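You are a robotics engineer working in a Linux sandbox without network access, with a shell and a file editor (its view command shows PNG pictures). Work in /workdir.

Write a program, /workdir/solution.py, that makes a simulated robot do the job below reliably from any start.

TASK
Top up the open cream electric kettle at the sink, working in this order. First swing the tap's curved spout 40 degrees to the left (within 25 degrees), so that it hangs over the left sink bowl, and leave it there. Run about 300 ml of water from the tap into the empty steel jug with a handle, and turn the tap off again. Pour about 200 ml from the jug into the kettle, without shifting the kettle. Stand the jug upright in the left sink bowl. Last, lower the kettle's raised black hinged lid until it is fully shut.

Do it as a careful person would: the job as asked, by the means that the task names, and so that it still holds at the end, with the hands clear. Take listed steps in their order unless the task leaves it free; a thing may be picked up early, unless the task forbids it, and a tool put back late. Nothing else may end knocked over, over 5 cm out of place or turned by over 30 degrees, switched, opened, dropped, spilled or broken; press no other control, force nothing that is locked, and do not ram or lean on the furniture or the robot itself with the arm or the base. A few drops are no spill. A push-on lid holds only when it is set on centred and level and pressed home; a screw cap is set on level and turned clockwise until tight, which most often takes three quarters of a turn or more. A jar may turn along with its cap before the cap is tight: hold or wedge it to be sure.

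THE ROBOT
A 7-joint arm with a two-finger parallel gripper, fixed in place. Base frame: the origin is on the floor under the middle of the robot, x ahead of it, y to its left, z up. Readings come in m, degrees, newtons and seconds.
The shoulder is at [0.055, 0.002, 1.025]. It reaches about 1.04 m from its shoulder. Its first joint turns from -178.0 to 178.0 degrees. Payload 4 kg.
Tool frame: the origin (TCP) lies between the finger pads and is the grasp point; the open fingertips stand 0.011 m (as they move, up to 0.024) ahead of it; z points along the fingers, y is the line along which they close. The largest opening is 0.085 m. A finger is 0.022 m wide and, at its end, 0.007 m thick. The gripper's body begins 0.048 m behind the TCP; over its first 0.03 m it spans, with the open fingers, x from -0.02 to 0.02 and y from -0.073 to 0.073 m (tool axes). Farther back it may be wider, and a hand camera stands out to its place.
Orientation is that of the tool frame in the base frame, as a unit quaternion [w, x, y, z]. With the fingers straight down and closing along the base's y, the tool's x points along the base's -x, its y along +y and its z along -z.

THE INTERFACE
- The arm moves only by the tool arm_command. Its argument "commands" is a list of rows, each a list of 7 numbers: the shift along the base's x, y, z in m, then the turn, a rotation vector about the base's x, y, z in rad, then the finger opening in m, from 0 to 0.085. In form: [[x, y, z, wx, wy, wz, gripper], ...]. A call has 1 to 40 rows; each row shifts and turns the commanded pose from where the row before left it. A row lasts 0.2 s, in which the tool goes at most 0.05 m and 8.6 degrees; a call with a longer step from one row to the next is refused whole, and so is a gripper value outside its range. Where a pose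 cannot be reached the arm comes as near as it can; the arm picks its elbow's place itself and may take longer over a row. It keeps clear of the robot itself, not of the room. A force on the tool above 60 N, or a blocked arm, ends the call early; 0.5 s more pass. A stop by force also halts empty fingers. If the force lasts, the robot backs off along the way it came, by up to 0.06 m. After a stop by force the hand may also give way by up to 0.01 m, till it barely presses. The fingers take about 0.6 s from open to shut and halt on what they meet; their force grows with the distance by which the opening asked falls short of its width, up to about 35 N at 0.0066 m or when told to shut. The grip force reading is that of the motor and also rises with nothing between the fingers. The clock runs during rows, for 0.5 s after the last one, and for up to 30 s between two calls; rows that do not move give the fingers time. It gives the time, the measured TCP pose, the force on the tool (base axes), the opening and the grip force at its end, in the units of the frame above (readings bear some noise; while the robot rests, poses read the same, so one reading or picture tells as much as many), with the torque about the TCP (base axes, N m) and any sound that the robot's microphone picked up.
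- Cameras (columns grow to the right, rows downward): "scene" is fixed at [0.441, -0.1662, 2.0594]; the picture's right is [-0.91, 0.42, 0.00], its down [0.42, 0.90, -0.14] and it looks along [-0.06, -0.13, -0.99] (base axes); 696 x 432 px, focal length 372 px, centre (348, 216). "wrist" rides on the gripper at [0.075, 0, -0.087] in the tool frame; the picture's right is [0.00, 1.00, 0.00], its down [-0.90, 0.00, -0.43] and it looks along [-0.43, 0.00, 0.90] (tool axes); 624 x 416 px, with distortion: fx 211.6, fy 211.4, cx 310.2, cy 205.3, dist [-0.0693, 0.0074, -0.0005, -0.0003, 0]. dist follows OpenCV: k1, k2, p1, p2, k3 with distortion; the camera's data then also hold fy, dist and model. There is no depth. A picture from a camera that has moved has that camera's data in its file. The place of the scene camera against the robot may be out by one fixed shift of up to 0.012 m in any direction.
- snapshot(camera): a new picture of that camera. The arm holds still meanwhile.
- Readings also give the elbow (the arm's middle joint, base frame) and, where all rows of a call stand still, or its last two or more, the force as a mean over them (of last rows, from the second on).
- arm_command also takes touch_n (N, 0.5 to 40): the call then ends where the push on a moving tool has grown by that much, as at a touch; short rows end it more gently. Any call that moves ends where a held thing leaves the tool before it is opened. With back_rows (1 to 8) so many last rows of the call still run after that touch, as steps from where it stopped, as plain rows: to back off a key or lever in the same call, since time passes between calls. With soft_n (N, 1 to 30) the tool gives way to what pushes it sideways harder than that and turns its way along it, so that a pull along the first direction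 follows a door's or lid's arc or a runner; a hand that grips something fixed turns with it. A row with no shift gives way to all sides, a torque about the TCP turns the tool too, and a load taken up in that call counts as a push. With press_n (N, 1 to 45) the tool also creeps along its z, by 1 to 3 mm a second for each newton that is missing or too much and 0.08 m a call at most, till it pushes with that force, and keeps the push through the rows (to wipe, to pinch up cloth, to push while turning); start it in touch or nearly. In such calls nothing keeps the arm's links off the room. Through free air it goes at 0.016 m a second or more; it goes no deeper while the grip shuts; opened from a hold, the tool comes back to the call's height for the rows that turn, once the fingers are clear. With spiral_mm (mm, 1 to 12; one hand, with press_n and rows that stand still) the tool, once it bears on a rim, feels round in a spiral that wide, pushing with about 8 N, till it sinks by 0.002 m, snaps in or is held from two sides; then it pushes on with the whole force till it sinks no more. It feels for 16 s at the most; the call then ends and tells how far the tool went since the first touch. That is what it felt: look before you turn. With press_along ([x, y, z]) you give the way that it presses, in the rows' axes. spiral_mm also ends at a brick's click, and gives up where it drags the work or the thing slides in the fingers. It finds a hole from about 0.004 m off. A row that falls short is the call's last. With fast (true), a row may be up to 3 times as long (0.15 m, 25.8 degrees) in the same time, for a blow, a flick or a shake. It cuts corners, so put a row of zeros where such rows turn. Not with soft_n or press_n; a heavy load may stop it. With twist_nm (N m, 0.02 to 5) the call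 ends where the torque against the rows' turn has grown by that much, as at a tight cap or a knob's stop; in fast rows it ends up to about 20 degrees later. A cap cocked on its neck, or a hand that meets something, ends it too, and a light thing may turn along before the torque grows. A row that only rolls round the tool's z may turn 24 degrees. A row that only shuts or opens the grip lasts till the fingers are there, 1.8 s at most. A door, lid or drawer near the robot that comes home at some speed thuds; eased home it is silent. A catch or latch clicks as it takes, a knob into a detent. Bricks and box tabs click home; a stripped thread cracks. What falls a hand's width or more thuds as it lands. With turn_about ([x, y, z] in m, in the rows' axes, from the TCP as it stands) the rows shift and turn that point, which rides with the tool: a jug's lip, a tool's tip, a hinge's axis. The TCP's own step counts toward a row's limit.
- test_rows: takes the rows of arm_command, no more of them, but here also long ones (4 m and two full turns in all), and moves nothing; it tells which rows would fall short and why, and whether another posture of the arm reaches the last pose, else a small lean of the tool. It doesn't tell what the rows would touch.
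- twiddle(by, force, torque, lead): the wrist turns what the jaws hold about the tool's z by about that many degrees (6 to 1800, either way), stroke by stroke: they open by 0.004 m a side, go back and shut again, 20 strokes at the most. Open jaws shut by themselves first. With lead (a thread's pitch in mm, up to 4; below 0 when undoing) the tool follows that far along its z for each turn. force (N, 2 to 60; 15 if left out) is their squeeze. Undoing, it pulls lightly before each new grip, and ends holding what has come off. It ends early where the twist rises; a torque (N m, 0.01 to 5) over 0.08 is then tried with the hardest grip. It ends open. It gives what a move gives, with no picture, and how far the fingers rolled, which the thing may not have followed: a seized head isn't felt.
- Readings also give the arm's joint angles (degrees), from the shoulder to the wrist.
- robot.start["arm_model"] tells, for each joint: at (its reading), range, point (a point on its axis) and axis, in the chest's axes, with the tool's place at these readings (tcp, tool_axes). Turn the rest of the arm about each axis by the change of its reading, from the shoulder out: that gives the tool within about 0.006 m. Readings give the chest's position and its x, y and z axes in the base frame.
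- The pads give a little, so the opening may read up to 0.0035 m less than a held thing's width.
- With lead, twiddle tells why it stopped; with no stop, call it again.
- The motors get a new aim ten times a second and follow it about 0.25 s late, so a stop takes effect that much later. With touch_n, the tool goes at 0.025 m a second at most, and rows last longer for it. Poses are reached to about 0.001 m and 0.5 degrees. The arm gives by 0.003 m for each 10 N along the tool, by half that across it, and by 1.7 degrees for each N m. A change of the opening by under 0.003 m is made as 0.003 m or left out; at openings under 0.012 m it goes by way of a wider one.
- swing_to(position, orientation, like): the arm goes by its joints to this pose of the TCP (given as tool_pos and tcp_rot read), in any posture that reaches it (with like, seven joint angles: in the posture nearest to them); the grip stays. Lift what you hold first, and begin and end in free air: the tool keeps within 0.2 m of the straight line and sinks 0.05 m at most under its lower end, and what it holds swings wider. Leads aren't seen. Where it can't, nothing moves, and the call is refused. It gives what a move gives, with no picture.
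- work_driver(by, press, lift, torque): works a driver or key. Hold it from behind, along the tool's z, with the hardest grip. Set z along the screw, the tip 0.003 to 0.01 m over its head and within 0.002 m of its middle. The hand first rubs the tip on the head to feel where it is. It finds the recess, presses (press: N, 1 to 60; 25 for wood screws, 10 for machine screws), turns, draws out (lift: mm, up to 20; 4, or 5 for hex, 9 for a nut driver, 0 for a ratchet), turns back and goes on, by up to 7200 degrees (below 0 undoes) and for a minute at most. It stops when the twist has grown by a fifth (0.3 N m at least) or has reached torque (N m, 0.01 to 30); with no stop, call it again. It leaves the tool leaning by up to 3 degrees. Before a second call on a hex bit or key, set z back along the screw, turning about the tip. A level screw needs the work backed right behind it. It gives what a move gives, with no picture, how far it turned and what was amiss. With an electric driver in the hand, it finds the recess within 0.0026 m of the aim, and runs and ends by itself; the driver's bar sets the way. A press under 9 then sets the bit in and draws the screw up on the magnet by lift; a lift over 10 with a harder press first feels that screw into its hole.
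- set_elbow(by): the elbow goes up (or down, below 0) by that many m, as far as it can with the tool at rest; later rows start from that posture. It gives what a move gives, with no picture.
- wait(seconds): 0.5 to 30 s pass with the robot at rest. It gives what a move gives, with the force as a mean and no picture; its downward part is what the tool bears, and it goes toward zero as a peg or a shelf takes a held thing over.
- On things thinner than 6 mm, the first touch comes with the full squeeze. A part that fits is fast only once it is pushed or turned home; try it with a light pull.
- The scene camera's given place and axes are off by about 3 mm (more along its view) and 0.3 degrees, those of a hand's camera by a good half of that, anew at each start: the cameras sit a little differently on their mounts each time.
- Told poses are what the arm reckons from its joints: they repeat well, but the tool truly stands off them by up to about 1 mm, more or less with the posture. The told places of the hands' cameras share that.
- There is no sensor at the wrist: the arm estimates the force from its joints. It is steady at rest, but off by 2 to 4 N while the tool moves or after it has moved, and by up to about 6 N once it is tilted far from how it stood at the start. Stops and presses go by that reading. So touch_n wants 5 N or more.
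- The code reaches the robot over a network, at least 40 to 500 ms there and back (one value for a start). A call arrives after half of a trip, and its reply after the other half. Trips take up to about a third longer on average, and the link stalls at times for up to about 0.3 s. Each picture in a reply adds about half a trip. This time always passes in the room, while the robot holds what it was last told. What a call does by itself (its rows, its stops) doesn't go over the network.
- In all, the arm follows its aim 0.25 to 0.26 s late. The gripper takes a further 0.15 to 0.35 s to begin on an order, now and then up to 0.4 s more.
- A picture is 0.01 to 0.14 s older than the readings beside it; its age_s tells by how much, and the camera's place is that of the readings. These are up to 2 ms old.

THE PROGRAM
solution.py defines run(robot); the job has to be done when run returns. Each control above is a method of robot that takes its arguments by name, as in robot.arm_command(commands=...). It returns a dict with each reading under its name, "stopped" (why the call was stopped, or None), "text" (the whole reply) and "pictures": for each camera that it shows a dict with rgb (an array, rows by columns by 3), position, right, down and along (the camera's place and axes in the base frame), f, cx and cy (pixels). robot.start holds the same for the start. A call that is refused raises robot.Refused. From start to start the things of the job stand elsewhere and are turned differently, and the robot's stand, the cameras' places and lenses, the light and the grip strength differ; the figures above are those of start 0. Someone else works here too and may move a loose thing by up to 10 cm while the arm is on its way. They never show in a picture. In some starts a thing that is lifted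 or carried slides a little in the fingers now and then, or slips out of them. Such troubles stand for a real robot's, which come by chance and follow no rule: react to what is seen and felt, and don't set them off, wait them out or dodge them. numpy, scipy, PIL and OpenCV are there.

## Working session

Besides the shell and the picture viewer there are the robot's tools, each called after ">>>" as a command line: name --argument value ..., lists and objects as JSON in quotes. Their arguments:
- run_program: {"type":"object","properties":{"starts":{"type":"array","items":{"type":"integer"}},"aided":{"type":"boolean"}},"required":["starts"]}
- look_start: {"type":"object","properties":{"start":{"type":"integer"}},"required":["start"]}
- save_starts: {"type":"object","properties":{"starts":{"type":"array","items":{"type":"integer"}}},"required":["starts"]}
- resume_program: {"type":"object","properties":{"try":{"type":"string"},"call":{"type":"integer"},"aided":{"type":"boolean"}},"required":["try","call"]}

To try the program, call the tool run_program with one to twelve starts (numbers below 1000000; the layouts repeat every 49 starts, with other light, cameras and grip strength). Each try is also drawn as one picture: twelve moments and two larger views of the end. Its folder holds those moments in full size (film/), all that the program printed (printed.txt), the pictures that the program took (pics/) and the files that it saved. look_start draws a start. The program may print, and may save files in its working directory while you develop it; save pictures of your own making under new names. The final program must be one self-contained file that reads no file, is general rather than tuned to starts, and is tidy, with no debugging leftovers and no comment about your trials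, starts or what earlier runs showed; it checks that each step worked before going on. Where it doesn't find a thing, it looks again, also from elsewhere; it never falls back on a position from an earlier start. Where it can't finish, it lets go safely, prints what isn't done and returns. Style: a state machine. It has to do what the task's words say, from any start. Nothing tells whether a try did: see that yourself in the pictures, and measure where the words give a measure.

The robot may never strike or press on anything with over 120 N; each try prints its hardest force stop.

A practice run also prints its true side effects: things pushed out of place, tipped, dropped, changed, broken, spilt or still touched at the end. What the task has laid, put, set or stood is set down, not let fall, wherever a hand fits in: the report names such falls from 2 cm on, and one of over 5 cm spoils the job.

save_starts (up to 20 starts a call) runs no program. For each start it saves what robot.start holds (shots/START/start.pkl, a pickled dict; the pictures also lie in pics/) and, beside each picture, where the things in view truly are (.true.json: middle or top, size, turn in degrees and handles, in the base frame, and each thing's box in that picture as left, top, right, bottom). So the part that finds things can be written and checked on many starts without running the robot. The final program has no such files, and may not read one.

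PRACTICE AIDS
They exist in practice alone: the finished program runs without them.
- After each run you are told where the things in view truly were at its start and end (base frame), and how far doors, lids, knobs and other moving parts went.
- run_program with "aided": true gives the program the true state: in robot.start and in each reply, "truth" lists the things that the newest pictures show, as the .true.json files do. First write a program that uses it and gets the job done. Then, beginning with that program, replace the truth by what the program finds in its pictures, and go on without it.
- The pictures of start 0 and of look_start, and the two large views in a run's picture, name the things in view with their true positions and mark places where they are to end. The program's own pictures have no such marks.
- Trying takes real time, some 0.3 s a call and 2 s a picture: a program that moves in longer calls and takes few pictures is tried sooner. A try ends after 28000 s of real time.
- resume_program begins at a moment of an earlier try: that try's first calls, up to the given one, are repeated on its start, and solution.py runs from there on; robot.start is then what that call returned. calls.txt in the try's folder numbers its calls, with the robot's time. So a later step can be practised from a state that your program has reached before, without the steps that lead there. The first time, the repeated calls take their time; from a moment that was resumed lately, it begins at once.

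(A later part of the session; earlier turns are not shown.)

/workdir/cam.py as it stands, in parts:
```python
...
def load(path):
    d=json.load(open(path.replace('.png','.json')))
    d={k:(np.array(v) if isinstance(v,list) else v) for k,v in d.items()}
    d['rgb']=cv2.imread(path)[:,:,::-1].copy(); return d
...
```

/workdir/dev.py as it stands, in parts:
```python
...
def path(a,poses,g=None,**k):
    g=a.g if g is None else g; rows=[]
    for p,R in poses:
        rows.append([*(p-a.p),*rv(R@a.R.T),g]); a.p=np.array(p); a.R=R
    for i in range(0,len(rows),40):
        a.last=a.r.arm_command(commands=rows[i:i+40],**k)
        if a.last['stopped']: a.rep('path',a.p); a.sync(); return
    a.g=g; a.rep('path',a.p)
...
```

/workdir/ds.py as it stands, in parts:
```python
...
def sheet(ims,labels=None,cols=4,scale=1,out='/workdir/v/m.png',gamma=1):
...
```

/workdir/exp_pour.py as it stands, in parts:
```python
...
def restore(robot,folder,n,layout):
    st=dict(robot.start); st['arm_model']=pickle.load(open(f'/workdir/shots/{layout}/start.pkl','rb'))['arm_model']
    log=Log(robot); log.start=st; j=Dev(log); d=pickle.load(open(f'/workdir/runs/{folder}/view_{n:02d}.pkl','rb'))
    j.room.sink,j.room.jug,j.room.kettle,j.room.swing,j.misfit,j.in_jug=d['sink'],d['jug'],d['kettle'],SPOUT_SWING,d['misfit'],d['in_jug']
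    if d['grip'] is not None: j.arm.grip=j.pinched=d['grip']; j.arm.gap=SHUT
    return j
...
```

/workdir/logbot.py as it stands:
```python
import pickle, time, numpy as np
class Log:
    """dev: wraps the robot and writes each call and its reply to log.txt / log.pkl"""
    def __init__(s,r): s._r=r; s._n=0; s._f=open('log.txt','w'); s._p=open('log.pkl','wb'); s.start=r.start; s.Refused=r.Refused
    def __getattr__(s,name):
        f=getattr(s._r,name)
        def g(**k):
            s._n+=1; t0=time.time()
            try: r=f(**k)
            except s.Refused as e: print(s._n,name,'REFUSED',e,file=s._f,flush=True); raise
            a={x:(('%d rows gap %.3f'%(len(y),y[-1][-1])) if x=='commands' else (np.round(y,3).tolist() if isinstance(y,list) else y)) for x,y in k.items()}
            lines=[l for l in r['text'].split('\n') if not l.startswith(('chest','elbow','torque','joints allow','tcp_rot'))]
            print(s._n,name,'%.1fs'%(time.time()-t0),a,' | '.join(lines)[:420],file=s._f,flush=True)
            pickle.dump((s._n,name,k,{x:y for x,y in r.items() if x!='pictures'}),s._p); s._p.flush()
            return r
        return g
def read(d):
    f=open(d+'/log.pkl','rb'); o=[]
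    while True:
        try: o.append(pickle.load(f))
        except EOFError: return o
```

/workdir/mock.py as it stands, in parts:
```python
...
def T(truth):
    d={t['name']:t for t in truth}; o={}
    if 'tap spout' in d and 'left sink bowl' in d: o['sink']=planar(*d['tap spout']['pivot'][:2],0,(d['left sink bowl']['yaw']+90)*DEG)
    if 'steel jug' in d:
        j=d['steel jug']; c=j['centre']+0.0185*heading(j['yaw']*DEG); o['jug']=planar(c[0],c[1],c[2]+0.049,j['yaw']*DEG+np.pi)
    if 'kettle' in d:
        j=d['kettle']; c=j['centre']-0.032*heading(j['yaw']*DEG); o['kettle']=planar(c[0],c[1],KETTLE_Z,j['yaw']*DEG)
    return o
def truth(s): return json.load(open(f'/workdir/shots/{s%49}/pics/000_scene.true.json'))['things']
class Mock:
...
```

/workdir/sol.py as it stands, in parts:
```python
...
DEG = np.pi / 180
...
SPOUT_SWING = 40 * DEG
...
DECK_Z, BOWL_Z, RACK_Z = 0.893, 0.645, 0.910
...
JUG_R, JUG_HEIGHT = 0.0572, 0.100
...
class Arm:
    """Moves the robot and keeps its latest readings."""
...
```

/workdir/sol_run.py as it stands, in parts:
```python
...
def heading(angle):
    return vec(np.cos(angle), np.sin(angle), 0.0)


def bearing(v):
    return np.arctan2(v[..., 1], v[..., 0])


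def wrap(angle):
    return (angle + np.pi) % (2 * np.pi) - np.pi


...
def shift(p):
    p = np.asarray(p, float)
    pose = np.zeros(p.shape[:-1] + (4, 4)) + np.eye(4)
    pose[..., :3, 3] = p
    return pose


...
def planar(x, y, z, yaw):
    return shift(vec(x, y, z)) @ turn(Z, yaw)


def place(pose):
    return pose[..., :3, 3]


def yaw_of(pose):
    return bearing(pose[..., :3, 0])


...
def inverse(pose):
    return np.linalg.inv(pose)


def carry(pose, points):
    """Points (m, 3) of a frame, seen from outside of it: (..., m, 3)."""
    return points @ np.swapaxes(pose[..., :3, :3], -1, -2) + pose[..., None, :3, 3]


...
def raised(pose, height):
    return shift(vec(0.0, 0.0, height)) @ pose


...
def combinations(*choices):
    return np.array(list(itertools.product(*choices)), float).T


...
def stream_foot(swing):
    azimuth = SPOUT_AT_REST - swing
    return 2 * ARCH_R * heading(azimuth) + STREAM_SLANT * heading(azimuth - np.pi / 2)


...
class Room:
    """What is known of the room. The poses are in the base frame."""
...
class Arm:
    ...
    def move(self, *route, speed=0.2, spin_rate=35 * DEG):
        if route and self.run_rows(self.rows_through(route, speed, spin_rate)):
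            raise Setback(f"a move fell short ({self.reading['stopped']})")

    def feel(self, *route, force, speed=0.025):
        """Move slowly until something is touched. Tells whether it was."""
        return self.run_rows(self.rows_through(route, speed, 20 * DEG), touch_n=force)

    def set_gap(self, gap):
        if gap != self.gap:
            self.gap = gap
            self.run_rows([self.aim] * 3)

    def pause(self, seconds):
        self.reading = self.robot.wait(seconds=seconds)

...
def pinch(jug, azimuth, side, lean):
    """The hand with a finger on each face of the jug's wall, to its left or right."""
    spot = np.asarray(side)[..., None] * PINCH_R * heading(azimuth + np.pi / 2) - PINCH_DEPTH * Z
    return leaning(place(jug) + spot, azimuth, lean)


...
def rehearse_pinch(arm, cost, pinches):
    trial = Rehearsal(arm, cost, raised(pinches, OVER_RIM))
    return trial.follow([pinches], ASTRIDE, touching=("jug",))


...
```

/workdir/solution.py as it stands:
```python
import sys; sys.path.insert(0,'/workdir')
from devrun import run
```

```bash
cd /workdir && export OMP_NUM_THREADS=1 OPENBLAS_NUM_THREADS=1 && python3 - <<'E'
import logbot, numpy as np
for r in ('019_start204','019_start202'):
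    print(r)
    for n,name,k,x in logbot.read('runs/'+r):
        if name=='arm_command' and x['finger_gap']<0.009 and x['finger_gap']>0.002:
            print(n,len(k['commands']),x['time'],np.round(x['force'],1),np.round(x['torque'],2),x['finger_gap'],x['gripper_force'],x.get('heard'),x['stopped'])
E
sed -n '86,95p' runs/019_start204/calls.txt | cut -c1-200
```

```text
019_start204
27 3 74.4 [-0.5  1.4  1. ] [-0.42 -0.2   0.03] 0.0081 20.8 None None
28 9 76.9 [-0.7  0.9 -2.1] [-0.07  0.03 -0.28] 0.0075 20.6 None None
30 36 86.0 [-2.9  1.1 -1.5] [-0.31 -0.42  0.01] 0.0075 20.6 None None
32 5 88.8 [ 0.   0.5 -1.9] [-0.11 -0.05 -0.02] 0.0075 20.2 None None
33 12 91.2 [-1.3  1.5 -0.9] [-0.17 -0.14 -0.11] 0.0075 20.8 None stopped in row 8: the force on the tool changed by as much as was asked; the commanded pose now lies on the row's line, as far along as the tool got
84 3 244.0 [ 0.1  4.2 -0.5] [-0.4  -0.41  0.14] 0.0072 20.6 None None
85 6 246.2 [-0.8  1.3 -6.2] [-0.3   0.08 -0.08] 0.0072 20.9 None None
87 21 252.0 [-1.4  2.  -7.2] [-0.48  0.03 -0.1 ] 0.0064 21.0 None None
89 26 259.1 [ 0.8  3.2 -5.3] [-0.39  0.39 -0.07] 0.0061 20.1 None None
91 5 261.9 [-0.2  2.9 -4.8] [-0.19  0.01  0.06] 0.0061 20.3 None None
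92 12 265.1 [-0.4  2.4 -1. ] [-0.31 -0.05  0.08] 0.0052 20.0 None stopped in row 12: the force on the tool changed by as much as was asked; the commanded pose now lies on the row's line, as far along as the tool got
108 3 312.3 [ 1.   4.  -0.5] [-0.42 -0.35  0.03] 0.0081 21.0 None None
109 6 314.4 [ 2.   1.5 -6. ] [-0.22  0.44 -0.38] 0.0072 21.1 None None
111 21 320.2 [ 1.1  1.2 -8.7] [-0.34  0.26 -0.31] 0.0072 20.6 None None
113 19 327.6 [ 0.   2.4 -6.3] [-0.49  0.22 -0.14] 0.0075 21.3 None None
115 24 336.1 [ 0.2  1.7 -7.4] [-0.54  0.14  0.02] 0.0029 16.8 None None
117 16 341.7 [ 0.3  1.5 -5.1] [-0.2   0.37 -0.06] 0.0032 16.9 None None
118 32 349.3 [ 1.1  2.8 -6.4] [-0.2   0.33 -0.09] 0.0052 19.2 None None
120 3 351.7 [ 0.2  1.9 -5.1] [-0.01  0.14 -0.01] 0.0052 19.3 None None
121 12 354.9 [-2.4  1.7  0.1] [-0.16  0.01  0.12] 0.0035 17.3 None None
122 40 357.0 [ 0.6  2.6 -2. ] [-0.11  0.15 -0.09] 0.0035 17.2 None stopped in row 3: the force on the tool changed by as much as was asked; the commanded pose now lies on the row's line, as far along as the tool got
019_start202
23 3 65.8 [-1.3  1.5  0.6] [ 0.21 -0.21 -0.13] 0.0072 23.6 None None
24 9 68.5 [-1.7  2.  -4. ] [-0.11 -0.39 -0.15] 0.0061 23.4 None None
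26 32 76.7 [-2.4  1.1 -3.1] [-0.21 -0.24  0.06] 0.0061 23.0 None None
28 5 79.4 [-2.5  1.3 -1.3] [-0.22 -0.17  0.07] 0.0061 22.9 None None
29 12 81.7 [-2.5  1.5 -3.1] [-0.36 -0.23  0.09] 0.0061 23.2 None stopped in row 8: the force on the tool changed by as much as was asked; the commanded pose now lies on the row's line, as far along as the tool got
76 3 207.5 [-2.4  1.   0.1] [-0.34  0.2  -0.04] 0.0072 23.7 None None
77 6 209.7 [-1.9  1.2 -5.7] [-0.06 -0.34  0.01] 0.0068 24.3 None None
79 21 215.4 [-0.8  1.7 -5.7] [-0.18 -0.24  0.1 ] 0.0068 23.9 None None
81 24 224.7 [-0.8 -0.5 -4.2] [-0.25 -0.17  0.  ] 0.0068 23.9 None None
83 27 233.0 [ 0.6  1.5 -5.4] [-0.29  0.39 -0.04] 0.0068 23.5 None None
85 7 237.3 [-1.1  0.3 -3.9] [0.02 0.22 0.02] 0.0068 23.6 None None
87 28 244.6 [-1.2  0.4 -3.1] [0.01 0.12 0.  ] 0.0072 24.0 None None
88 3 245.9 [-1.6  0.6 -3. ] [-0.02  0.05  0.02] 0.0068 24.4 None None
91 22 254.6 [ 0.7 -1.1 -2.8] [-0.01  0.07 -0.05] 0.0068 23.9 None None
92 39 264.6 [-2.2 -0.3 -4.4] [ 0.24 -0.46  0.05] 0.0068 24.0 None None
94 5 267.9 [-0.9 -1.6 -4. ] [ 0.42 -0.23  0.1 ] 0.0068 23.5 None None
95 12 270.0 [-0.6 -1.5 -2.7] [ 0.38 -0.14  0.13] 0.0068 24.1 None stopped in row 7: the force on the tool changed by as much as was asked; the commanded pose now lies on the row's line, as far along as the tool got
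86 246.5 s snapshot
87 252.0 s arm_command
88 252.3 s snapshot
89 259.1 s arm_command
90 259.4 s snapshot
91 261.9 s arm_command
92 265.1 s arm_command
93 266.8 s arm_command
94 268.8 s arm_command
95 269.0 s snapshot
```

```bash
cd /workdir
cat > exp_slide.py <<'E'
import sys; sys.path.insert(0,'/workdir')
from exp_pour import *
def show(j,tag):
    r=j.robot.snapshot(camera='wrist'); t=[t for t in r['truth'] if t['name']=='steel jug'][0]; a=j.arm
    print(tag,'t=%.1f'%a.reading['time'],(carry(inverse(a.tool),np.array([t['centre']]))[0]*1e3).round(0),'tilt',t.get('tilt'),'gap',a.width,a.reading['gripper_force'],flush=True)
def run(robot):
    j=restore(robot,'019_start204',15,204%49); a=j.arm
    show(j,'gripped')
    for k in range(4): a.move(raised(a.aim,0.01),speed=0.06); show(j,'lift')
    for k in range(5): a.pause(3.); show(j,'rest')
    for k in range(6): a.move(raised(shift(-0.01*heading(yaw_of(j.room.sink)))@a.aim,0.04),speed=0.1); show(j,'up')
    for k in range(3): a.pause(3.); show(j,'rest')
    for k in range(6): a.move(raised(shift(0.01*heading(yaw_of(j.room.sink)))@a.aim,-0.035),speed=0.1); show(j,'down')
E
printf "import sys; sys.path.insert(0,'/workdir')\nfrom exp_slide import run\n" > solution.py
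```

```text
(no output)
```

>>> resume_program --try "runs/019_start204" --call 84 --aided true

```text
start 204: the program crashed; ended at 276 s after 24 calls; force stops 0; side effects: steel jug was dropped, not set down; picture: runs/020_start204/film.png
truly, at the start (base frame, m): tap spout middle [0.46, -0.513, 1.193], turned to 0.0 degrees (shut 0.0, open 75.0); steel jug middle [0.761, 0.064, 0.96], turned -32.0 degrees; kettle middle [0.26, -0.6, 0.743], turned 50.0 degrees; left sink bowl top [0.474, -0.24, 0.645], turned -135.0 degrees; kettle lid middle [0.273, -0.583, 0.901], turned to 81.8 degrees (shut 0.0, open 82.0); drain tray middle [0.866, -0.002, 0.923], turned -130.0 degrees; teal tongs arm middle [0.834, -0.206, 1.047], turned to -3.0 degrees (shut -3.0, open 4.0)
truly, at the end (base frame, m): tap spout middle [0.521, -0.492, 1.193], turned to -40.2 degrees (shut 0.0, open 75.0); steel jug middle [0.508, -0.206, 0.717], turned 12.0 degrees; kettle middle [0.26, -0.6, 0.743], turned 50.0 degrees; kettle lid middle [0.273, -0.583, 0.901], turned to 81.8 degrees (shut 0.0, open 82.0); spray head middle [0.527, -0.363, 1.056], turned to 10.0 degrees (shut 0.0, open 30.0); tap lever middle [0.476, -0.57, 0.967], turned to -0.0 degrees (shut 0.0, open 50.0); washing-up liquid bottle middle [0.499, -0.684, 1.01], turned -129.0 degrees; kettle switch middle [0.349, -0.643, 0.667], turned to 0.0 degrees (shut 0.0, open 14.0); steel tongs middle [0.829, -0.279, 1.055], turned -130.0 degrees; bottle cap middle [0.499, -0.684, 1.13], turned -129.0 degrees; teal tongs arm middle [0.834, -0.206, 1.047], turned to -3.0 degrees (shut -3.0, open 4.0); nylon ladle middle [0.877, -0.238, 0.991], turned -55.0 degrees; teal tongs middle [0.854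, -0.209, 1.042], turned 158.0 degrees; tongs arm middle [0.86, -0.242, 1.064], turned to -0.0 degrees (shut 0.0, open 20.0)
truly, parts that move: tap spout turns from 0 (shut) to 75 (open) degrees: 0 at the start, -40.2 to 0.1 on the way, -40.2 at the end; kettle lid turns from 0 (shut) to 82 (open) degrees: 81.8 at the start, 81.8 to 81.8 on the way, 81.8 at the end; teal tongs arm turns from -3 (shut) to 4 (open) degrees: -3 at the start, -3 to -3 on the way, -3 at the end; tongs arm turns from 0 (shut) to 20 (open) degrees: -0 at the start, -0 to -0 on the way, -0 at the end; spray head turns from 0 (shut) to 30 (open) degrees: 10 at the start, 10 to 10 on the way, 10 at the end; tap lever turns from 0 (shut) to 50 (open) degrees: 0 at the start, 0 to 0.2 on the way, -0 at the end; kettle switch turns from 0 (shut) to 14 (open) degrees: 0 at the start, 0 to 0 on the way, 0 at the end
gripped t=242.5 [-33. -47.  23.] tilt 0 gap 0.0072 20.5
lift t=244.2 [-33. -46.  29.] tilt 5 gap 0.0067 21.1
lift t=245.9 [-33. -46.  31.] tilt 9 gap 0.0067 20.4
lift t=247.7 [-34. -46.  33.] tilt 9 gap 0.0072 20.7
lift t=249.4 [-34. -45.  33.] tilt 9 gap 0.0072 21.1
rest t=253.5 [-34. -45.  33.] tilt 10 gap 0.0072 21.2
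rest t=257.6 [-34. -45.  33.] tilt 10 gap 0.0072 20.4
rest t=261.8 [-34. -45.  33.] tilt 10 gap 0.0072 20.9
rest t=265.9 [-34. -45.  33.] tilt 10 gap 0.0072 20.9
rest t=270.1 [-34. -45.  33.] tilt 10 gap 0.0072 20.8
up t=272.2 [-34. -46.  33.] tilt 10 gap 0.0072 20.7
up t=274.3 [-34. -45.  33.] tilt 10 gap 0.0072 21.3
Traceback (most recent call last):
  File "/workdir/exp_slide.py", line 11, in run
    for k in range(6): a.move(raised(shift(-0.01*heading(yaw_of(j.room.sink)))@a.aim,0.04),speed=0.1); show(j,'up')
                       ~~~~~~^^^^^^^^^^^^^^^^^^^^^^^^^^^^^^^^^^^^^^^^^^^^^^^^^^^^^^^^^^^^^^^^^^^^^^^^
  File "/workdir/sol_run.py", line 897, in move
    raise Setback(f"a move fell short ({self.reading['stopped']})")
sol.Setback: a move fell short (stopped in row 5: the held thing left the tool; the commanded pose is now the measured one)
```

```bash
cd /workdir && ls runs/020_start204 runs/020_start204/pics runs/020_start204/film; tail -8 runs/020_start204/log.txt | cut -c1-420
```

```text
runs/020_start204:
calls.txt
dbg.txt
film
film.png
log.pkl
log.txt
pics
printed.txt
sol_used.py
solution.py

runs/020_start204/film:
00_0s.png
01_19s.png
02_39s.png
03_51s.png
04_73s.png
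05_97s.png
06_123s.png
07_150s.png
08_182s.png
09_205s.png
10_246s.png
11_276s.png

runs/020_start204/pics:
113_wrist.json
113_wrist.png
115_wrist.json
115_wrist.png
118_wrist.json
118_wrist.png
120_wrist.json
120_wrist.png
122_wrist.json
122_wrist.png
124_wrist.json
124_wrist.png
126_wrist.json
126_wrist.png
129_wrist.json
129_wrist.png
131_wrist.json
131_wrist.png
133_wrist.json
133_wrist.png
135_wrist.json
135_wrist.png
137_wrist.json
137_wrist.png
17 snapshot 2.3s {'camera': 'wrist'} taken
18 wait 8.8s {'seconds': 3.0} time: 270.1 | tool_pos: [0.4878, -0.3713, 0.7707] | force: [-0.6, 2.4, -6.8] | mean force: [-0.6, 2.35, -6.8] | finger_gap: 0.0072 | gripper_force: 20.8 | joint angles: [-24.8, 47.3, 4.6, 102.4, 59.1, 25.3, -110.5]
19 snapshot 2.2s {'camera': 'wrist'} taken
20 arm_command 4.9s {'commands': '5 rows gap 0.000'} time: 272.2 | tool_pos: [0.4806, -0.3641, 0.8105] | force: [0.8, 2.7, -6.7] | finger_gap: 0.0072 | gripper_force: 20.7 | joint angles: [-26.5, 41.9, 1.4, 103.6, 55.9, 29.5, -105.7]
21 snapshot 2.3s {'camera': 'wrist'} taken
22 arm_command 5.0s {'commands': '5 rows gap 0.000'} time: 274.3 | tool_pos: [0.474, -0.3566, 0.8508] | force: [-0.3, 2.6, -5.6] | finger_gap: 0.0072 | gripper_force: 21.3 | joint angles: [-27.9, 36.6, -1.3, 104.2, 51.9, 33.6, -100.4]
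23 snapshot 2.6s {'camera': 'wrist'} taken
24 arm_command 104.9s {'commands': '5 rows gap 0.000'} time: 276.3 | tool_pos: [0.4668, -0.3496, 0.892] | force: [1.4, 1.8, -1.5] | finger_gap: 0.0 | gripper_force: 15.6 | joint angles: [-30.3, 31.4, -5.2, 104.3, 49.1, 38.0, -96.4] | stopped in row 5: the held thing left the tool; the commanded pose is now the measured one
```

View /workdir/runs/020_start204/film.png

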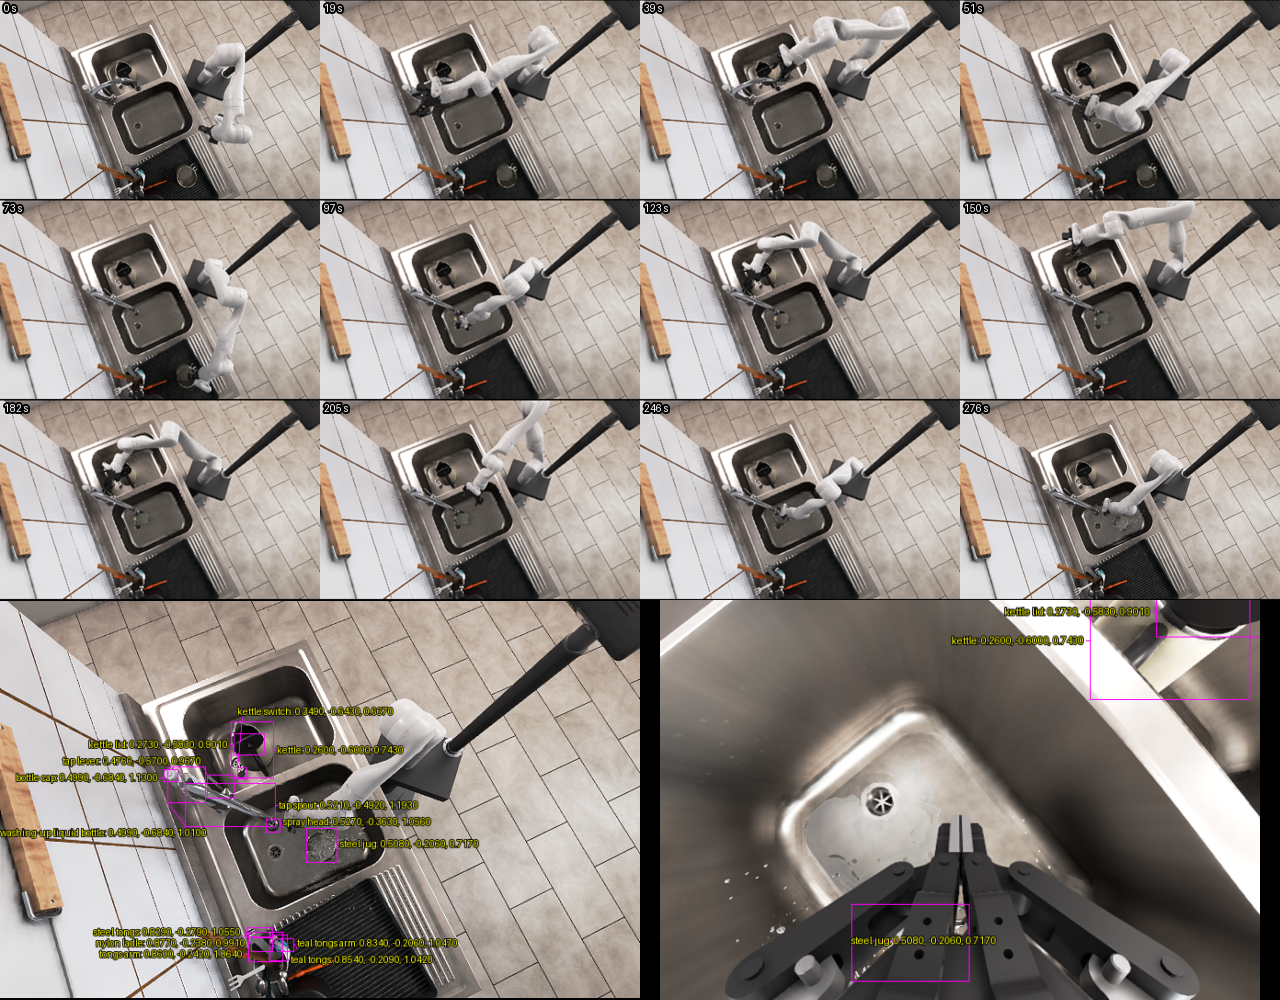

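```bash
cd /workdir && python3 - <<'E'
import cv2,numpy as np,glob,pickle
from ds import sheet
ims=[];lab=[]
for n in (113,115,118,137):
    im=cv2.imread(f'runs/020_start204/pics/{n}_wrist.png')[:,:,::-1]; ims.append(im[190:340,240:380]); lab.append(str(n))
for r,n in (('019_start204',16),('019_start204',24),('019_start204',25),('015_start201',17),('019_start202',16),('019_start202',6),('019_start203',16),('015_start200',16)):
    ims.append(pickle.load(open(f'runs/{r}/view_{n:02d}.pkl','rb'))['pic']['rgb'][190:340,240:380]); lab.append(r[-3:]+':%d'%n)
sheet(ims,lab,cols=4,scale=2.6,gamma=0.6)
E
```

```text
(no output)
```

View /workdir/v/m.png

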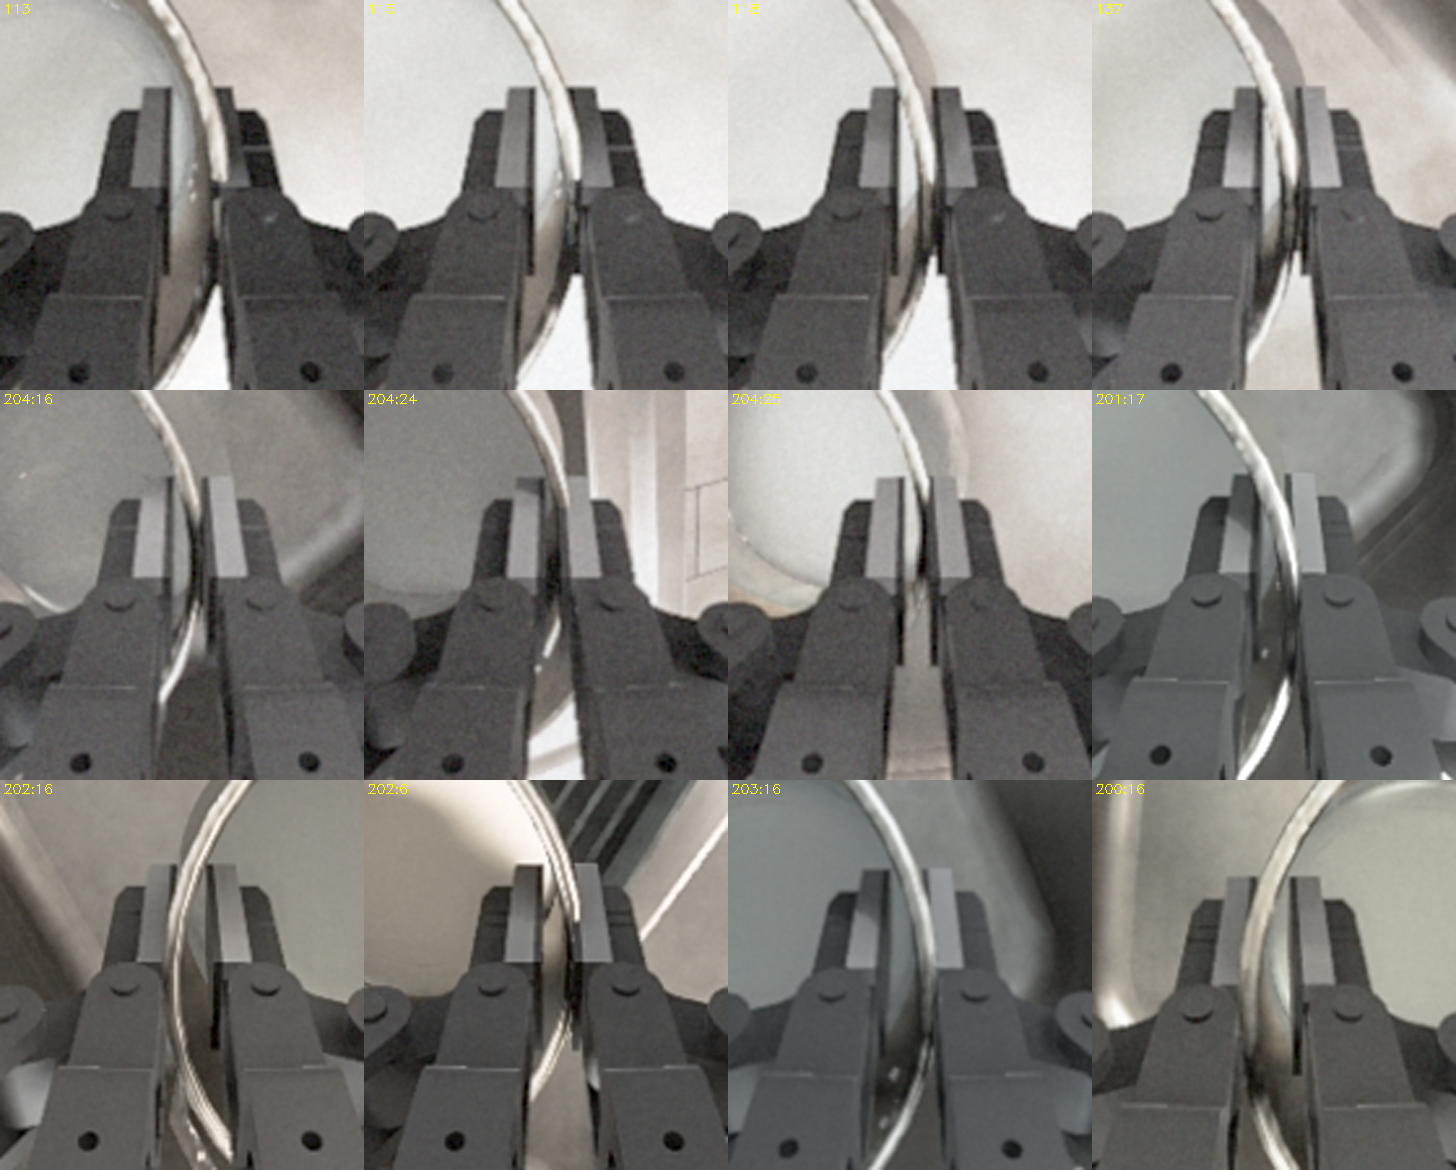

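```bash
cd /workdir && export OMP_NUM_THREADS=1 OPENBLAS_NUM_THREADS=1 && cat > t9.py <<'E'
from mock import *
for k in (8,4,5,6,7,34,36,42,20,30):
    m=Mock(k); room=Room(); t=T(truth(k)); room.sink,room.kettle=t['sink'],t['kettle']; room.swing=SPOUT_SWING; m.arm=arm=Arm(m,room)
    for off in (0,0.015):
      room.jug=room.sink@planar(*(stream_foot(SPOUT_SWING)[:2]+[-off,0]),BOWL_Z+JUG_HEIGHT,0.)
      out=[]
      for lean in (0,5,10,15,20,25):
        aside,side=combinations(np.arange(-180,180,10)*DEG,[-1,1]); az=yaw_of(room.sink)+aside
        P=pinch(room.jug,az,side,lean*DEG+0*az); tr=rehearse_pinch(arm,0*az,P)
        w=np.unique(tr.ways); out.append('%d:%d'%(lean,len(w)))
        if lean==10: ex=[(int(round(aside[i]/DEG)),int(side[i])) for i in w]
      print(k,off,out,ex)
E
python3 t9.py
```

```text
8 0 ['0:0', '5:0', '10:0', '15:14', '20:43', '25:31'] []
8 0.015 ['0:0', '5:0', '10:0', '15:25', '20:44', '25:35'] []
4 0 ['0:0', '5:0', '10:0', '15:14', '20:42', '25:31'] []
4 0.015 ['0:0', '5:0', '10:0', '15:27', '20:43', '25:34'] []
5 0 ['0:0', '5:0', '10:0', '15:14', '20:42', '25:31'] []
5 0.015 ['0:0', '5:0', '10:0', '15:27', '20:43', '25:34'] []
6 0 ['0:0', '5:0', '10:0', '15:14', '20:43', '25:31'] []
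6 0.015 ['0:0', '5:0', '10:0', '15:25', '20:44', '25:35'] []
7 0 ['0:0', '5:0', '10:0', '15:13', '20:40', '25:29'] []
7 0.015 ['0:0', '5:0', '10:0', '15:25', '20:42', '25:30'] []
34 0 ['0:0', '5:0', '10:0', '15:14', '20:42', '25:31'] []
34 0.015 ['0:0', '5:0', '10:0', '15:27', '20:43', '25:33'] []
36 0 ['0:0', '5:0', '10:0', '15:14', '20:43', '25:31'] []
36 0.015 ['0:0', '5:0', '10:0', '15:25', '20:44', '25:35'] []
42 0 ['0:0', '5:0', '10:0', '15:14', '20:42', '25:31'] []
42 0.015 ['0:0', '5:0', '10:0', '15:27', '20:43', '25:34'] []
20 0 ['0:0', '5:0', '10:0', '15:14', '20:41', '25:31'] []
20 0.015 ['0:0', '5:0', '10:0', '15:27', '20:42', '25:33'] []
30 0 ['0:0', '5:0', '10:0', '15:14', '20:41', '25:31'] []
30 0.015 ['0:0', '5:0', '10:0', '15:27', '20:42', '25:33'] []
```

```bash
cd /workdir && cat > exp_slide.py <<'E'
import sys; sys.path.insert(0,'/workdir')
from exp_pour import *
def show(j,tag):
    r=j.robot.snapshot(camera='wrist'); t=[t for t in r['truth'] if t['name']=='steel jug'][0]; a=j.arm
    print(tag,'t=%.1f z=%.3f'%(a.reading['time'],place(a.tool)[2]),(carry(inverse(a.tool),np.array([t['centre']]))[0]*1e3).round(0),'tilt',t.get('tilt'),'gap',a.width,a.reading['gripper_force'],flush=True)
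    return T([t])['jug']
def regrip(j,az,side,lean,depth,lift=0.025):
    a=j.arm; a.set_gap(ASTRIDE); a.move(raised(a.aim,0.03)); jug=show(j,'free'); jug[2,3]=BOWL_Z+JUG_HEIGHT
    h=raised(pinch(jug,az,side,lean*DEG),PINCH_DEPTH-depth); a.move(raised(h,0.03),speed=0.1); 
    if a.feel(h,force=8): print('touched')
    a.set_gap(SHUT); show(j,'gripped lean %d depth %.3f'%(lean,depth)); a.move(raised(a.aim,lift),speed=0.06); show(j,'  lifted')
def run(robot):
    j=restore(robot,'019_start204',15,204%49); a=j.arm
    az=bearing(a.aim[:3,2]); rel=place(a.aim)-place(j.room.jug); side=np.sign(rel@heading(az+np.pi/2)); print('az',wrap(az-yaw_of(j.room.sink))/DEG,'side',side)
    regrip(j,az,side,30,0.026); a.move(raised(a.aim,-0.025),speed=0.04)
    regrip(j,az,side,20,0.015); a.move(raised(a.aim,-0.025),speed=0.04)
    regrip(j,az,side,20,0.026); a.move(shift(-0.09*heading(yaw_of(j.room.sink)))@a.aim,speed=0.08); show(j,'  moved'); a.move(raised(a.aim,-0.025),speed=0.04)
    regrip(j,az,side,10,0.015); a.move(raised(a.aim,-0.025),speed=0.04)
    regrip(j,az,side,10,0.028); a.move(raised(a.aim,-0.025),speed=0.04)
    regrip(j,az,side,0,0.03)
    for k in range(7): a.move(raised(a.aim,0.04),speed=0.1); show(j,'up')
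    for k in range(7): a.move(raised(a.aim,-0.04),speed=0.1); show(j,'down')
E
```

```text
(no output)
```

>>> resume_program --try "runs/019_start204" --call 84 --aided true

```text
start 204: the program crashed; ended at 257 s after 10 calls; force stops 0; side effects: steel jug is still touched; picture: runs/021_start204/film.png
truly, at the start (base frame, m): tap spout middle [0.46, -0.513, 1.193], turned to 0.0 degrees (shut 0.0, open 75.0); steel jug middle [0.761, 0.064, 0.96], turned -32.0 degrees; kettle middle [0.26, -0.6, 0.743], turned 50.0 degrees; left sink bowl top [0.474, -0.24, 0.645], turned -135.0 degrees; kettle lid middle [0.273, -0.583, 0.901], turned to 81.8 degrees (shut 0.0, open 82.0); drain tray middle [0.866, -0.002, 0.923], turned -130.0 degrees; teal tongs arm middle [0.834, -0.206, 1.047], turned to -3.0 degrees (shut -3.0, open 4.0)
truly, at the end (base frame, m): tap spout middle [0.521, -0.492, 1.193], turned to -40.2 degrees (shut 0.0, open 75.0); steel jug middle [0.537, -0.356, 0.695], turned -72.0 degrees; kettle middle [0.26, -0.6, 0.743], turned 50.0 degrees; kettle lid middle [0.273, -0.583, 0.901], turned to 81.8 degrees (shut 0.0, open 82.0); tap lever middle [0.476, -0.57, 0.967], turned to -0.0 degrees (shut 0.0, open 50.0); kettle switch middle [0.349, -0.643, 0.667], turned to 0.0 degrees (shut 0.0, open 14.0); spray head middle [0.527, -0.363, 1.056], turned to 10.0 degrees (shut 0.0, open 30.0); washing-up liquid bottle middle [0.499, -0.684, 1.01], turned -129.0 degrees
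truly, parts that move: tap spout turns from 0 (shut) to 75 (open) degrees: 0 at the start, -40.2 to 0 on the way, -40.2 at the end; kettle lid turns from 0 (shut) to 82 (open) degrees: 81.8 at the start, 81.8 to 81.8 on the way, 81.8 at the end; teal tongs arm turns from -3 (shut) to 4 (open) degrees: -3 at the start, -3 to -3 on the way, -3 at the end; tap lever turns from 0 (shut) to 50 (open) degrees: -0 at the start, -0 to -0 on the way, -0 at the end; kettle switch turns from 0 (shut) to 14 (open) degrees: 0 at the start, 0 to 0 on the way, 0 at the end; spray head turns from 0 (shut) to 30 (open) degrees: 10 at the start, 10 to 10 on the way, 10 at the end
az -38.562892892015746 side -1.0
free t=245.6 z=0.762 [-48. -48.  49.] tilt 0 gap 0.04 0.1
gripped lean 30 depth 0.026 t=252.0 z=0.720 [-31. -44.  11.] tilt 0 gap 0.0096 21.1
  lifted t=254.2 z=0.745 [-35. -51.  37.] tilt 0 gap 0.0064 21.1
Traceback (most recent call last):
  File "/workdir/exp_slide.py", line 15, in run
    regrip(j,az,side,30,0.026); a.move(raised(a.aim,-0.025),speed=0.04)
                                ~~~~~~^^^^^^^^^^^^^^^^^^^^^^^^^^^^^^^^^
  File "/workdir/sol_run.py", line 897, in move
    raise Setback(f"a move fell short ({self.reading['stopped']})")
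sol.Setback: a move fell short (None)
```

```bash
cd /workdir && cat runs/021_start204/log.txt | cut -c1-520; python3 - <<'E'
import logbot
for n,name,k,x in logbot.read('runs/021_start204')[-1:]: print(x['text'])
E
```

```text
1 arm_command 3.6s {'commands': '3 rows gap 0.040'} time: 244.2 | tool_pos: [0.4885, -0.3713, 0.7309] | force: [0.1, 1.8, -0.3] | mean force: [0.23, 2.16, -0.37] | finger_gap: 0.04 | gripper_force: 0.0 | joint angles: [-21.8, 52.2, 9.4, 102.5, 63.2, 19.8, -117.4]
2 arm_command 1.8s {'commands': '3 rows gap 0.040'} time: 245.6 | tool_pos: [0.4881, -0.3713, 0.7617] | force: [0.7, 2.6, -1.7] | finger_gap: 0.04 | gripper_force: 0.1 | joint angles: [-24.0, 48.3, 6.1, 102.6, 60.0, 23.5, -112.1]
3 snapshot 2.0s {'camera': 'wrist'} taken
4 arm_command 1.9s {'commands': '3 rows gap 0.040'} time: 247.5 | tool_pos: [0.4856, -0.3729, 0.749] | force: [1.3, 3.4, 0.4] | finger_gap: 0.04 | gripper_force: 0.1 | joint angles: [-23.0, 49.9, 7.6, 103.3, 64.0, 21.7, -115.9]
5 arm_command 4.2s {'commands': '9 rows gap 0.040', 'touch_n': 8} time: 250.0 | tool_pos: [0.4861, -0.3732, 0.7186] | force: [0.1, 2.3, -0.1] | finger_gap: 0.04 | gripper_force: 0.2 | joint angles: [-20.1, 54.0, 12.0, 103.0, 66.6, 17.4, -121.1]
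6 arm_command 4.1s {'commands': '3 rows gap 0.000'} time: 252.0 | tool_pos: [0.4864, -0.3733, 0.7198] | force: [0.6, 2.8, 0.6] | mean force: [1.06, 2.35, 0.57] | finger_gap: 0.0096 | gripper_force: 21.1 | joint angles: [-20.5, 53.7, 11.9, 103.2, 66.7, 16.6, -121.1]
7 snapshot 2.3s {'camera': 'wrist'} taken
8 arm_command 4.9s {'commands': '5 rows gap 0.000'} time: 254.2 | tool_pos: [0.4858, -0.3751, 0.7447] | force: [-1.7, 1.1, -0.4] | finger_gap: 0.0064 | gripper_force: 21.1 | joint angles: [-22.3, 50.6, 9.0, 103.1, 63.7, 20.6, -116.4]
9 snapshot 3.2s {'camera': 'wrist'} taken
10 arm_command 4.6s {'commands': '6 rows gap 0.000'} time: 256.6 | tool_pos: [0.4905, -0.3752, 0.7357] | force: [-2.0, 3.5, 28.4] | finger_gap: 0.0061 | gripper_force: 20.6 | joint angles: [-20.4, 52.1, 11.5, 103.0, 64.9, 18.2, -119.4]
time: 256.6
tool_pos: [0.4905, -0.3752, 0.7357]
tcp_rot: [0.175, 0.715, -0.647, 0.201]
force: [-2.0, 3.5, 28.4]
torque: [-0.4, -0.23, -0.21]
finger_gap: 0.0061
gripper_force: 20.6
joint angles: [-20.4, 52.1, 11.5, 103.0, 64.9, 18.2, -119.4]
elbow: [0.3701, -0.121, 1.2822]
joints allow a turn about the tool's z of: [180.0, -300.0]
chest position: [-0.0003, 0.0003, 1.0247]
chest axes: [[1.0, 0.0, 0.0005], [0.0, 1.0, -0.0004], [-0.0005, 0.0004, 1.0]]
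```

```bash
cd /workdir && cat > exp_slide.py <<'E'
import sys; sys.path.insert(0,'/workdir')
from exp_pour import *
def show(j,tag):
    r=j.robot.snapshot(camera='wrist'); t=[t for t in r['truth'] if t['name']=='steel jug'][0]; a=j.arm
    print(tag,'t=%.1f z=%.3f'%(a.reading['time'],place(a.tool)[2]),(carry(inverse(a.tool),np.array([t['centre']]))[0]*1e3).round(0),'tilt',t.get('tilt'),'foot',t.get('foot_top_z'),'gap',a.width,a.reading['gripper_force'],'fz',a.reading['force'][2],flush=True)
    return T([t])['jug']
def down(a): a.feel(raised(a.aim,-0.05),force=6,speed=0.02)
def regrip(j,az,side,lean,depth,steps=3):
    a=j.arm; a.set_gap(ASTRIDE); a.move(raised(a.aim,0.03)); jug=show(j,'free'); jug[2,3]=BOWL_Z+JUG_HEIGHT
    h=raised(pinch(jug,az,side,lean*DEG),PINCH_DEPTH-depth); a.move(raised(h,0.03),speed=0.1); 
    if a.feel(h,force=8): print('touched')
    a.set_gap(SHUT); show(j,'gripped lean %d depth %.3f'%(lean,depth))
    for k in range(steps): a.move(raised(a.aim,0.008),speed=0.06); show(j,'  lifted')
def run(robot):
    j=restore(robot,'019_start204',15,204%49); a=j.arm
    az=bearing(a.aim[:3,2]); rel=place(a.aim)-place(j.room.jug); side=np.sign(rel@heading(az+np.pi/2)); print('az',wrap(az-yaw_of(j.room.sink))/DEG,'side',side)
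    regrip(j,az,side,30,0.026); down(a)
    regrip(j,az,side,20,0.015); down(a)
    regrip(j,az,side,20,0.026); a.move(shift(-0.09*heading(yaw_of(j.room.sink)))@a.aim,speed=0.08); show(j,'  moved'); down(a)
    regrip(j,az,side,10,0.015); down(a)
    regrip(j,az,side,10,0.028); down(a)
    regrip(j,az,side,0,0.03)
    for k in range(7): a.move(raised(a.aim,0.04),speed=0.1); show(j,'up')
    for k in range(7): a.move(raised(a.aim,-0.04),speed=0.1); show(j,'down')
E
```

```text
(no output)
```

>>> resume_program --try "runs/019_start204" --call 84 --aided true

```text
start 204: the program ran to its end; ended at 377 s after 113 calls; force stops 0; side effects: steel jug is still touched; picture: runs/022_start204/film.png
truly, at the start (base frame, m): tap spout middle [0.46, -0.513, 1.193], turned to 0.0 degrees (shut 0.0, open 75.0); steel jug middle [0.761, 0.064, 0.96], turned -32.0 degrees; kettle middle [0.26, -0.6, 0.743], turned 50.0 degrees; left sink bowl top [0.474, -0.24, 0.645], turned -135.0 degrees; kettle lid middle [0.273, -0.583, 0.901], turned to 81.8 degrees (shut 0.0, open 82.0); drain tray middle [0.866, -0.002, 0.923], turned -130.0 degrees; teal tongs arm middle [0.834, -0.206, 1.047], turned to -3.0 degrees (shut -3.0, open 4.0)
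truly, at the end (base frame, m): tap spout middle [0.522, -0.492, 1.193], turned to -40.8 degrees (shut 0.0, open 75.0); steel jug middle [0.467, -0.308, 0.715], turned -94.0 degrees; kettle middle [0.26, -0.6, 0.743], turned 50.0 degrees; left sink bowl top [0.474, -0.24, 0.645], turned -135.0 degrees; kettle lid middle [0.273, -0.583, 0.901], turned to 81.8 degrees (shut 0.0, open 82.0); kettle switch middle [0.349, -0.643, 0.667], turned to 0.0 degrees (shut 0.0, open 14.0); tap lever middle [0.476, -0.57, 0.967], turned to -0.0 degrees (shut 0.0, open 50.0); spray head middle [0.529, -0.363, 1.056], turned to 8.9 degrees (shut 0.0, open 30.0); washing-up liquid bottle middle [0.499, -0.684, 1.01], turned -129.0 degrees
truly, parts that move: tap spout turns from 0 (shut) to 75 (open) degrees: 0 at the start, -40.8 to 0 on the way, -40.8 at the end; kettle lid turns from 0 (shut) to 82 (open) degrees: 81.8 at the start, 81.8 to 81.8 on the way, 81.8 at the end; teal tongs arm turns from -3 (shut) to 4 (open) degrees: -3 at the start, -3 to -3 on the way, -3 at the end; tap lever turns from 0 (shut) to 50 (open) degrees: -0 at the start, -0 to -0 on the way, -0 at the end; kettle switch turns from 0 (shut) to 14 (open) degrees: 0 at the start, 0 to 0 on the way, 0 at the end; spray head turns from 0 (shut) to 30 (open) degrees: 10 at the start, 8.9 to 10 on the way, 8.9 at the end
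 [0.645, 0.745] gap 0.0061 20.8 fz -0.4
  lifted t=308.1 z=0.736 [-23. -54.  33.] tilt 2 foot [0.646, 0.752] gap 0.0061 20.5 fz -7.4
  lifted t=309.8 z=0.747 [-24. -53.  34.] tilt 2 foot [0.656, 0.762] gap 0.0061 19.9 fz -6.9
  lifted t=311.5 z=0.754 [-23. -54.  34.] tilt 2 foot [0.664, 0.77] gap 0.0061 20.2 fz -7.2
free t=317.6 z=0.764 [-28. -55.  65.] tilt 0 foot [0.645, 0.745] gap 0.04 0.1 fz -2.2
gripped lean 10 depth 0.028 t=323.7 z=0.717 [-19. -55.  19.] tilt 0 foot [0.645, 0.745] gap 0.0061 20.9 fz -0.4
  lifted t=325.4 z=0.723 [-21. -53.  21.] tilt 2 foot [0.646, 0.752] gap 0.0055 20.2 fz -7.6
  lifted t=327.3 z=0.733 [-21. -53.  20.] tilt 2 foot [0.657, 0.761] gap 0.0055 20.5 fz -6.7
  lifted t=329.1 z=0.741 [-22. -53.  20.] tilt 2 foot [0.664, 0.769] gap 0.0055 19.8 fz -6.4
free t=335.3 z=0.749 [-26. -55.  51.] tilt 0 foot [0.645, 0.745] gap 0.04 0.0 fz -2.5
gripped lean 0 depth 0.030 t=341.5 z=0.716 [-18. -55.  20.] tilt 1 foot [0.645, 0.747] gap 0.0049 18.9 fz 2.7
  lifted t=343.2 z=0.721 [-18. -54.  22.] tilt 4 foot [0.644, 0.752] gap 0.0049 19.3 fz -5.0
  lifted t=345.0 z=0.731 [-17. -54.  22.] tilt 4 foot [0.654, 0.762] gap 0.0049 18.8 fz -7.3
  lifted t=346.7 z=0.739 [-18. -54.  22.] tilt 4 foot [0.662, 0.77] gap 0.0049 19.0 fz -7.4
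up t=348.9 z=0.778 [-18. -54.  22.] tilt 4 foot [0.702, 0.809] gap 0.0049 18.9 fz -7.3
up t=351.0 z=0.818 [-17. -55.  22.] tilt 4 foot [0.742, 0.85] gap 0.0049 18.3 fz -7.5
up t=353.1 z=0.859 [-17. -55.  22.] tilt 4 foot [0.782, 0.89] gap 0.0049 19.1 fz -7.5
up t=355.2 z=0.898 [-17. -55.  23.] tilt 4 foot [0.821, 0.929] gap 0.0049 19.1 fz -7.0
up t=357.4 z=0.938 [-18. -54.  22.] tilt 4 foot [0.861, 0.969] gap 0.0049 18.9 fz -6.5
up t=359.5 z=0.978 [-18. -55.  22.] tilt 4 foot [0.901, 1.009] gap 0.0049 18.6 fz -7.0
up t=361.6 z=1.016 [-18. -55.  23.] tilt 5 foot [0.937, 1.047] gap 0.0049 18.8 fz -11.1
down t=363.7 z=0.978 [-17. -54.  23.] tilt 4 foot [0.901, 1.009] gap 0.0049 18.9 fz -5.8
down t=366.0 z=0.938 [-18. -54.  22.] tilt 4 foot [0.861, 0.969] gap 0.0049 18.6 fz -6.5
down t=368.1 z=0.898 [-17. -55.  22.] tilt 4 foot [0.821, 0.929] gap 0.0049 18.9 fz -5.5
down t=370.4 z=0.858 [-18. -55.  23.] tilt 4 foot [0.781, 0.889] gap 0.0049 19.1 fz -4.9
down t=372.5 z=0.819 [-17. -55.  23.] tilt 4 foot [0.741, 0.849] gap 0.0049 19.5 fz -4.5
down t=374.8 z=0.778 [-18. -55.  23.] tilt 4 foot [0.701, 0.809] gap 0.0049 18.7 fz -6.7
down t=376.9 z=0.738 [-17. -55.  23.] tilt 4 foot [0.661, 0.769] gap 0.0049 19.5 fz -6.1
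```

```bash
cd /workdir && head -32 runs/022_start204/printed.txt
```

```text
az -38.562892892015746 side -1.0
free t=245.6 z=0.762 [-48. -48.  49.] tilt 0 foot [0.645, 0.745] gap 0.04 0.1 fz -1.7
gripped lean 30 depth 0.026 t=252.0 z=0.720 [-31. -44.  11.] tilt 0 foot [0.645, 0.745] gap 0.0096 21.1 fz 0.5
  lifted t=253.7 z=0.725 [-33. -44.  12.] tilt 3 foot [0.643, 0.752] gap 0.0087 21.1 fz -6.0
  lifted t=255.4 z=0.733 [-30. -46.  20.] tilt 9 foot [0.635, 0.765] gap 0.0081 20.3 fz -6.4
  lifted t=257.1 z=0.741 [-29. -48.  26.] tilt 15 foot [0.631, 0.776] gap 0.0075 20.6 fz -6.7
free t=262.2 z=0.769 [-42. -49.  61.] tilt 0 foot [0.645, 0.745] gap 0.0397 0.0 fz 0.1
gripped lean 20 depth 0.015 t=268.4 z=0.731 [-28. -53.  28.] tilt 0 foot [0.645, 0.745] gap 0.0072 19.9 fz -0.1
  lifted t=270.2 z=0.736 [-28. -53.  29.] tilt 2 foot [0.647, 0.752] gap 0.0067 20.8 fz -6.6
  lifted t=272.0 z=0.746 [-29. -52.  29.] tilt 2 foot [0.657, 0.761] gap 0.0067 21.2 fz -6.9
  lifted t=273.7 z=0.754 [-28. -52.  30.] tilt 2 foot [0.665, 0.769] gap 0.0067 20.4 fz -7.2
free t=279.8 z=0.763 [-39. -52.  58.] tilt 0 foot [0.645, 0.745] gap 0.0403 0.1 fz -1.9
gripped lean 20 depth 0.026 t=286.4 z=0.719 [-25. -53.  17.] tilt 0 foot [0.645, 0.745] gap 0.0075 20.5 fz 0.3
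  lifted t=288.1 z=0.725 [-27. -52.  18.] tilt 2 foot [0.646, 0.752] gap 0.0072 21.4 fz -7.1
  lifted t=289.8 z=0.735 [-27. -52.  18.] tilt 2 foot [0.655, 0.762] gap 0.0072 20.9 fz -6.3
  lifted t=291.5 z=0.742 [-27. -52.  18.] tilt 2 foot [0.663, 0.769] gap 0.0072 20.9 fz -6.8
  moved t=294.3 z=0.743 [-28. -52.  22.] tilt 2 foot [0.66, 0.764] gap 0.0067 20.6 fz -7.2
free t=299.9 z=0.757 [-40. -52.  52.] tilt 0 foot [0.645, 0.745] gap 0.0397 0.0 fz -1.8
gripped lean 10 depth 0.015 t=306.4 z=0.730 [-22. -54.  33.] tilt 0 foot [0.645, 0.745] gap 0.0061 20.8 fz -0.4
  lifted t=308.1 z=0.736 [-23. -54.  33.] tilt 2 foot [0.646, 0.752] gap 0.0061 20.5 fz -7.4
  lifted t=309.8 z=0.747 [-24. -53.  34.] tilt 2 foot [0.656, 0.762] gap 0.0061 19.9 fz -6.9
  lifted t=311.5 z=0.754 [-23. -54.  34.] tilt 2 foot [0.664, 0.77] gap 0.0061 20.2 fz -7.2
free t=317.6 z=0.764 [-28. -55.  65.] tilt 0 foot [0.645, 0.745] gap 0.04 0.1 fz -2.2
gripped lean 10 depth 0.028 t=323.7 z=0.717 [-19. -55.  19.] tilt 0 foot [0.645, 0.745] gap 0.0061 20.9 fz -0.4
  lifted t=325.4 z=0.723 [-21. -53.  21.] tilt 2 foot [0.646, 0.752] gap 0.0055 20.2 fz -7.6
  lifted t=327.3 z=0.733 [-21. -53.  20.] tilt 2 foot [0.657, 0.761] gap 0.0055 20.5 fz -6.7
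  lifted t=329.1 z=0.741 [-22. -53.  20.] tilt 2 foot [0.664, 0.769] gap 0.0055 19.8 fz -6.4
free t=335.3 z=0.749 [-26. -55.  51.] tilt 0 foot [0.645, 0.745] gap 0.04 0.0 fz -2.5
gripped lean 0 depth 0.030 t=341.5 z=0.716 [-18. -55.  20.] tilt 1 foot [0.645, 0.747] gap 0.0049 18.9 fz 2.7
  lifted t=343.2 z=0.721 [-18. -54.  22.] tilt 4 foot [0.644, 0.752] gap 0.0049 19.3 fz -5.0
  lifted t=345.0 z=0.731 [-17. -54.  22.] tilt 4 foot [0.654, 0.762] gap 0.0049 18.8 fz -7.3
  lifted t=346.7 z=0.739 [-18. -54.  22.] tilt 4 foot [0.662, 0.77] gap 0.0049 19.0 fz -7.4
```

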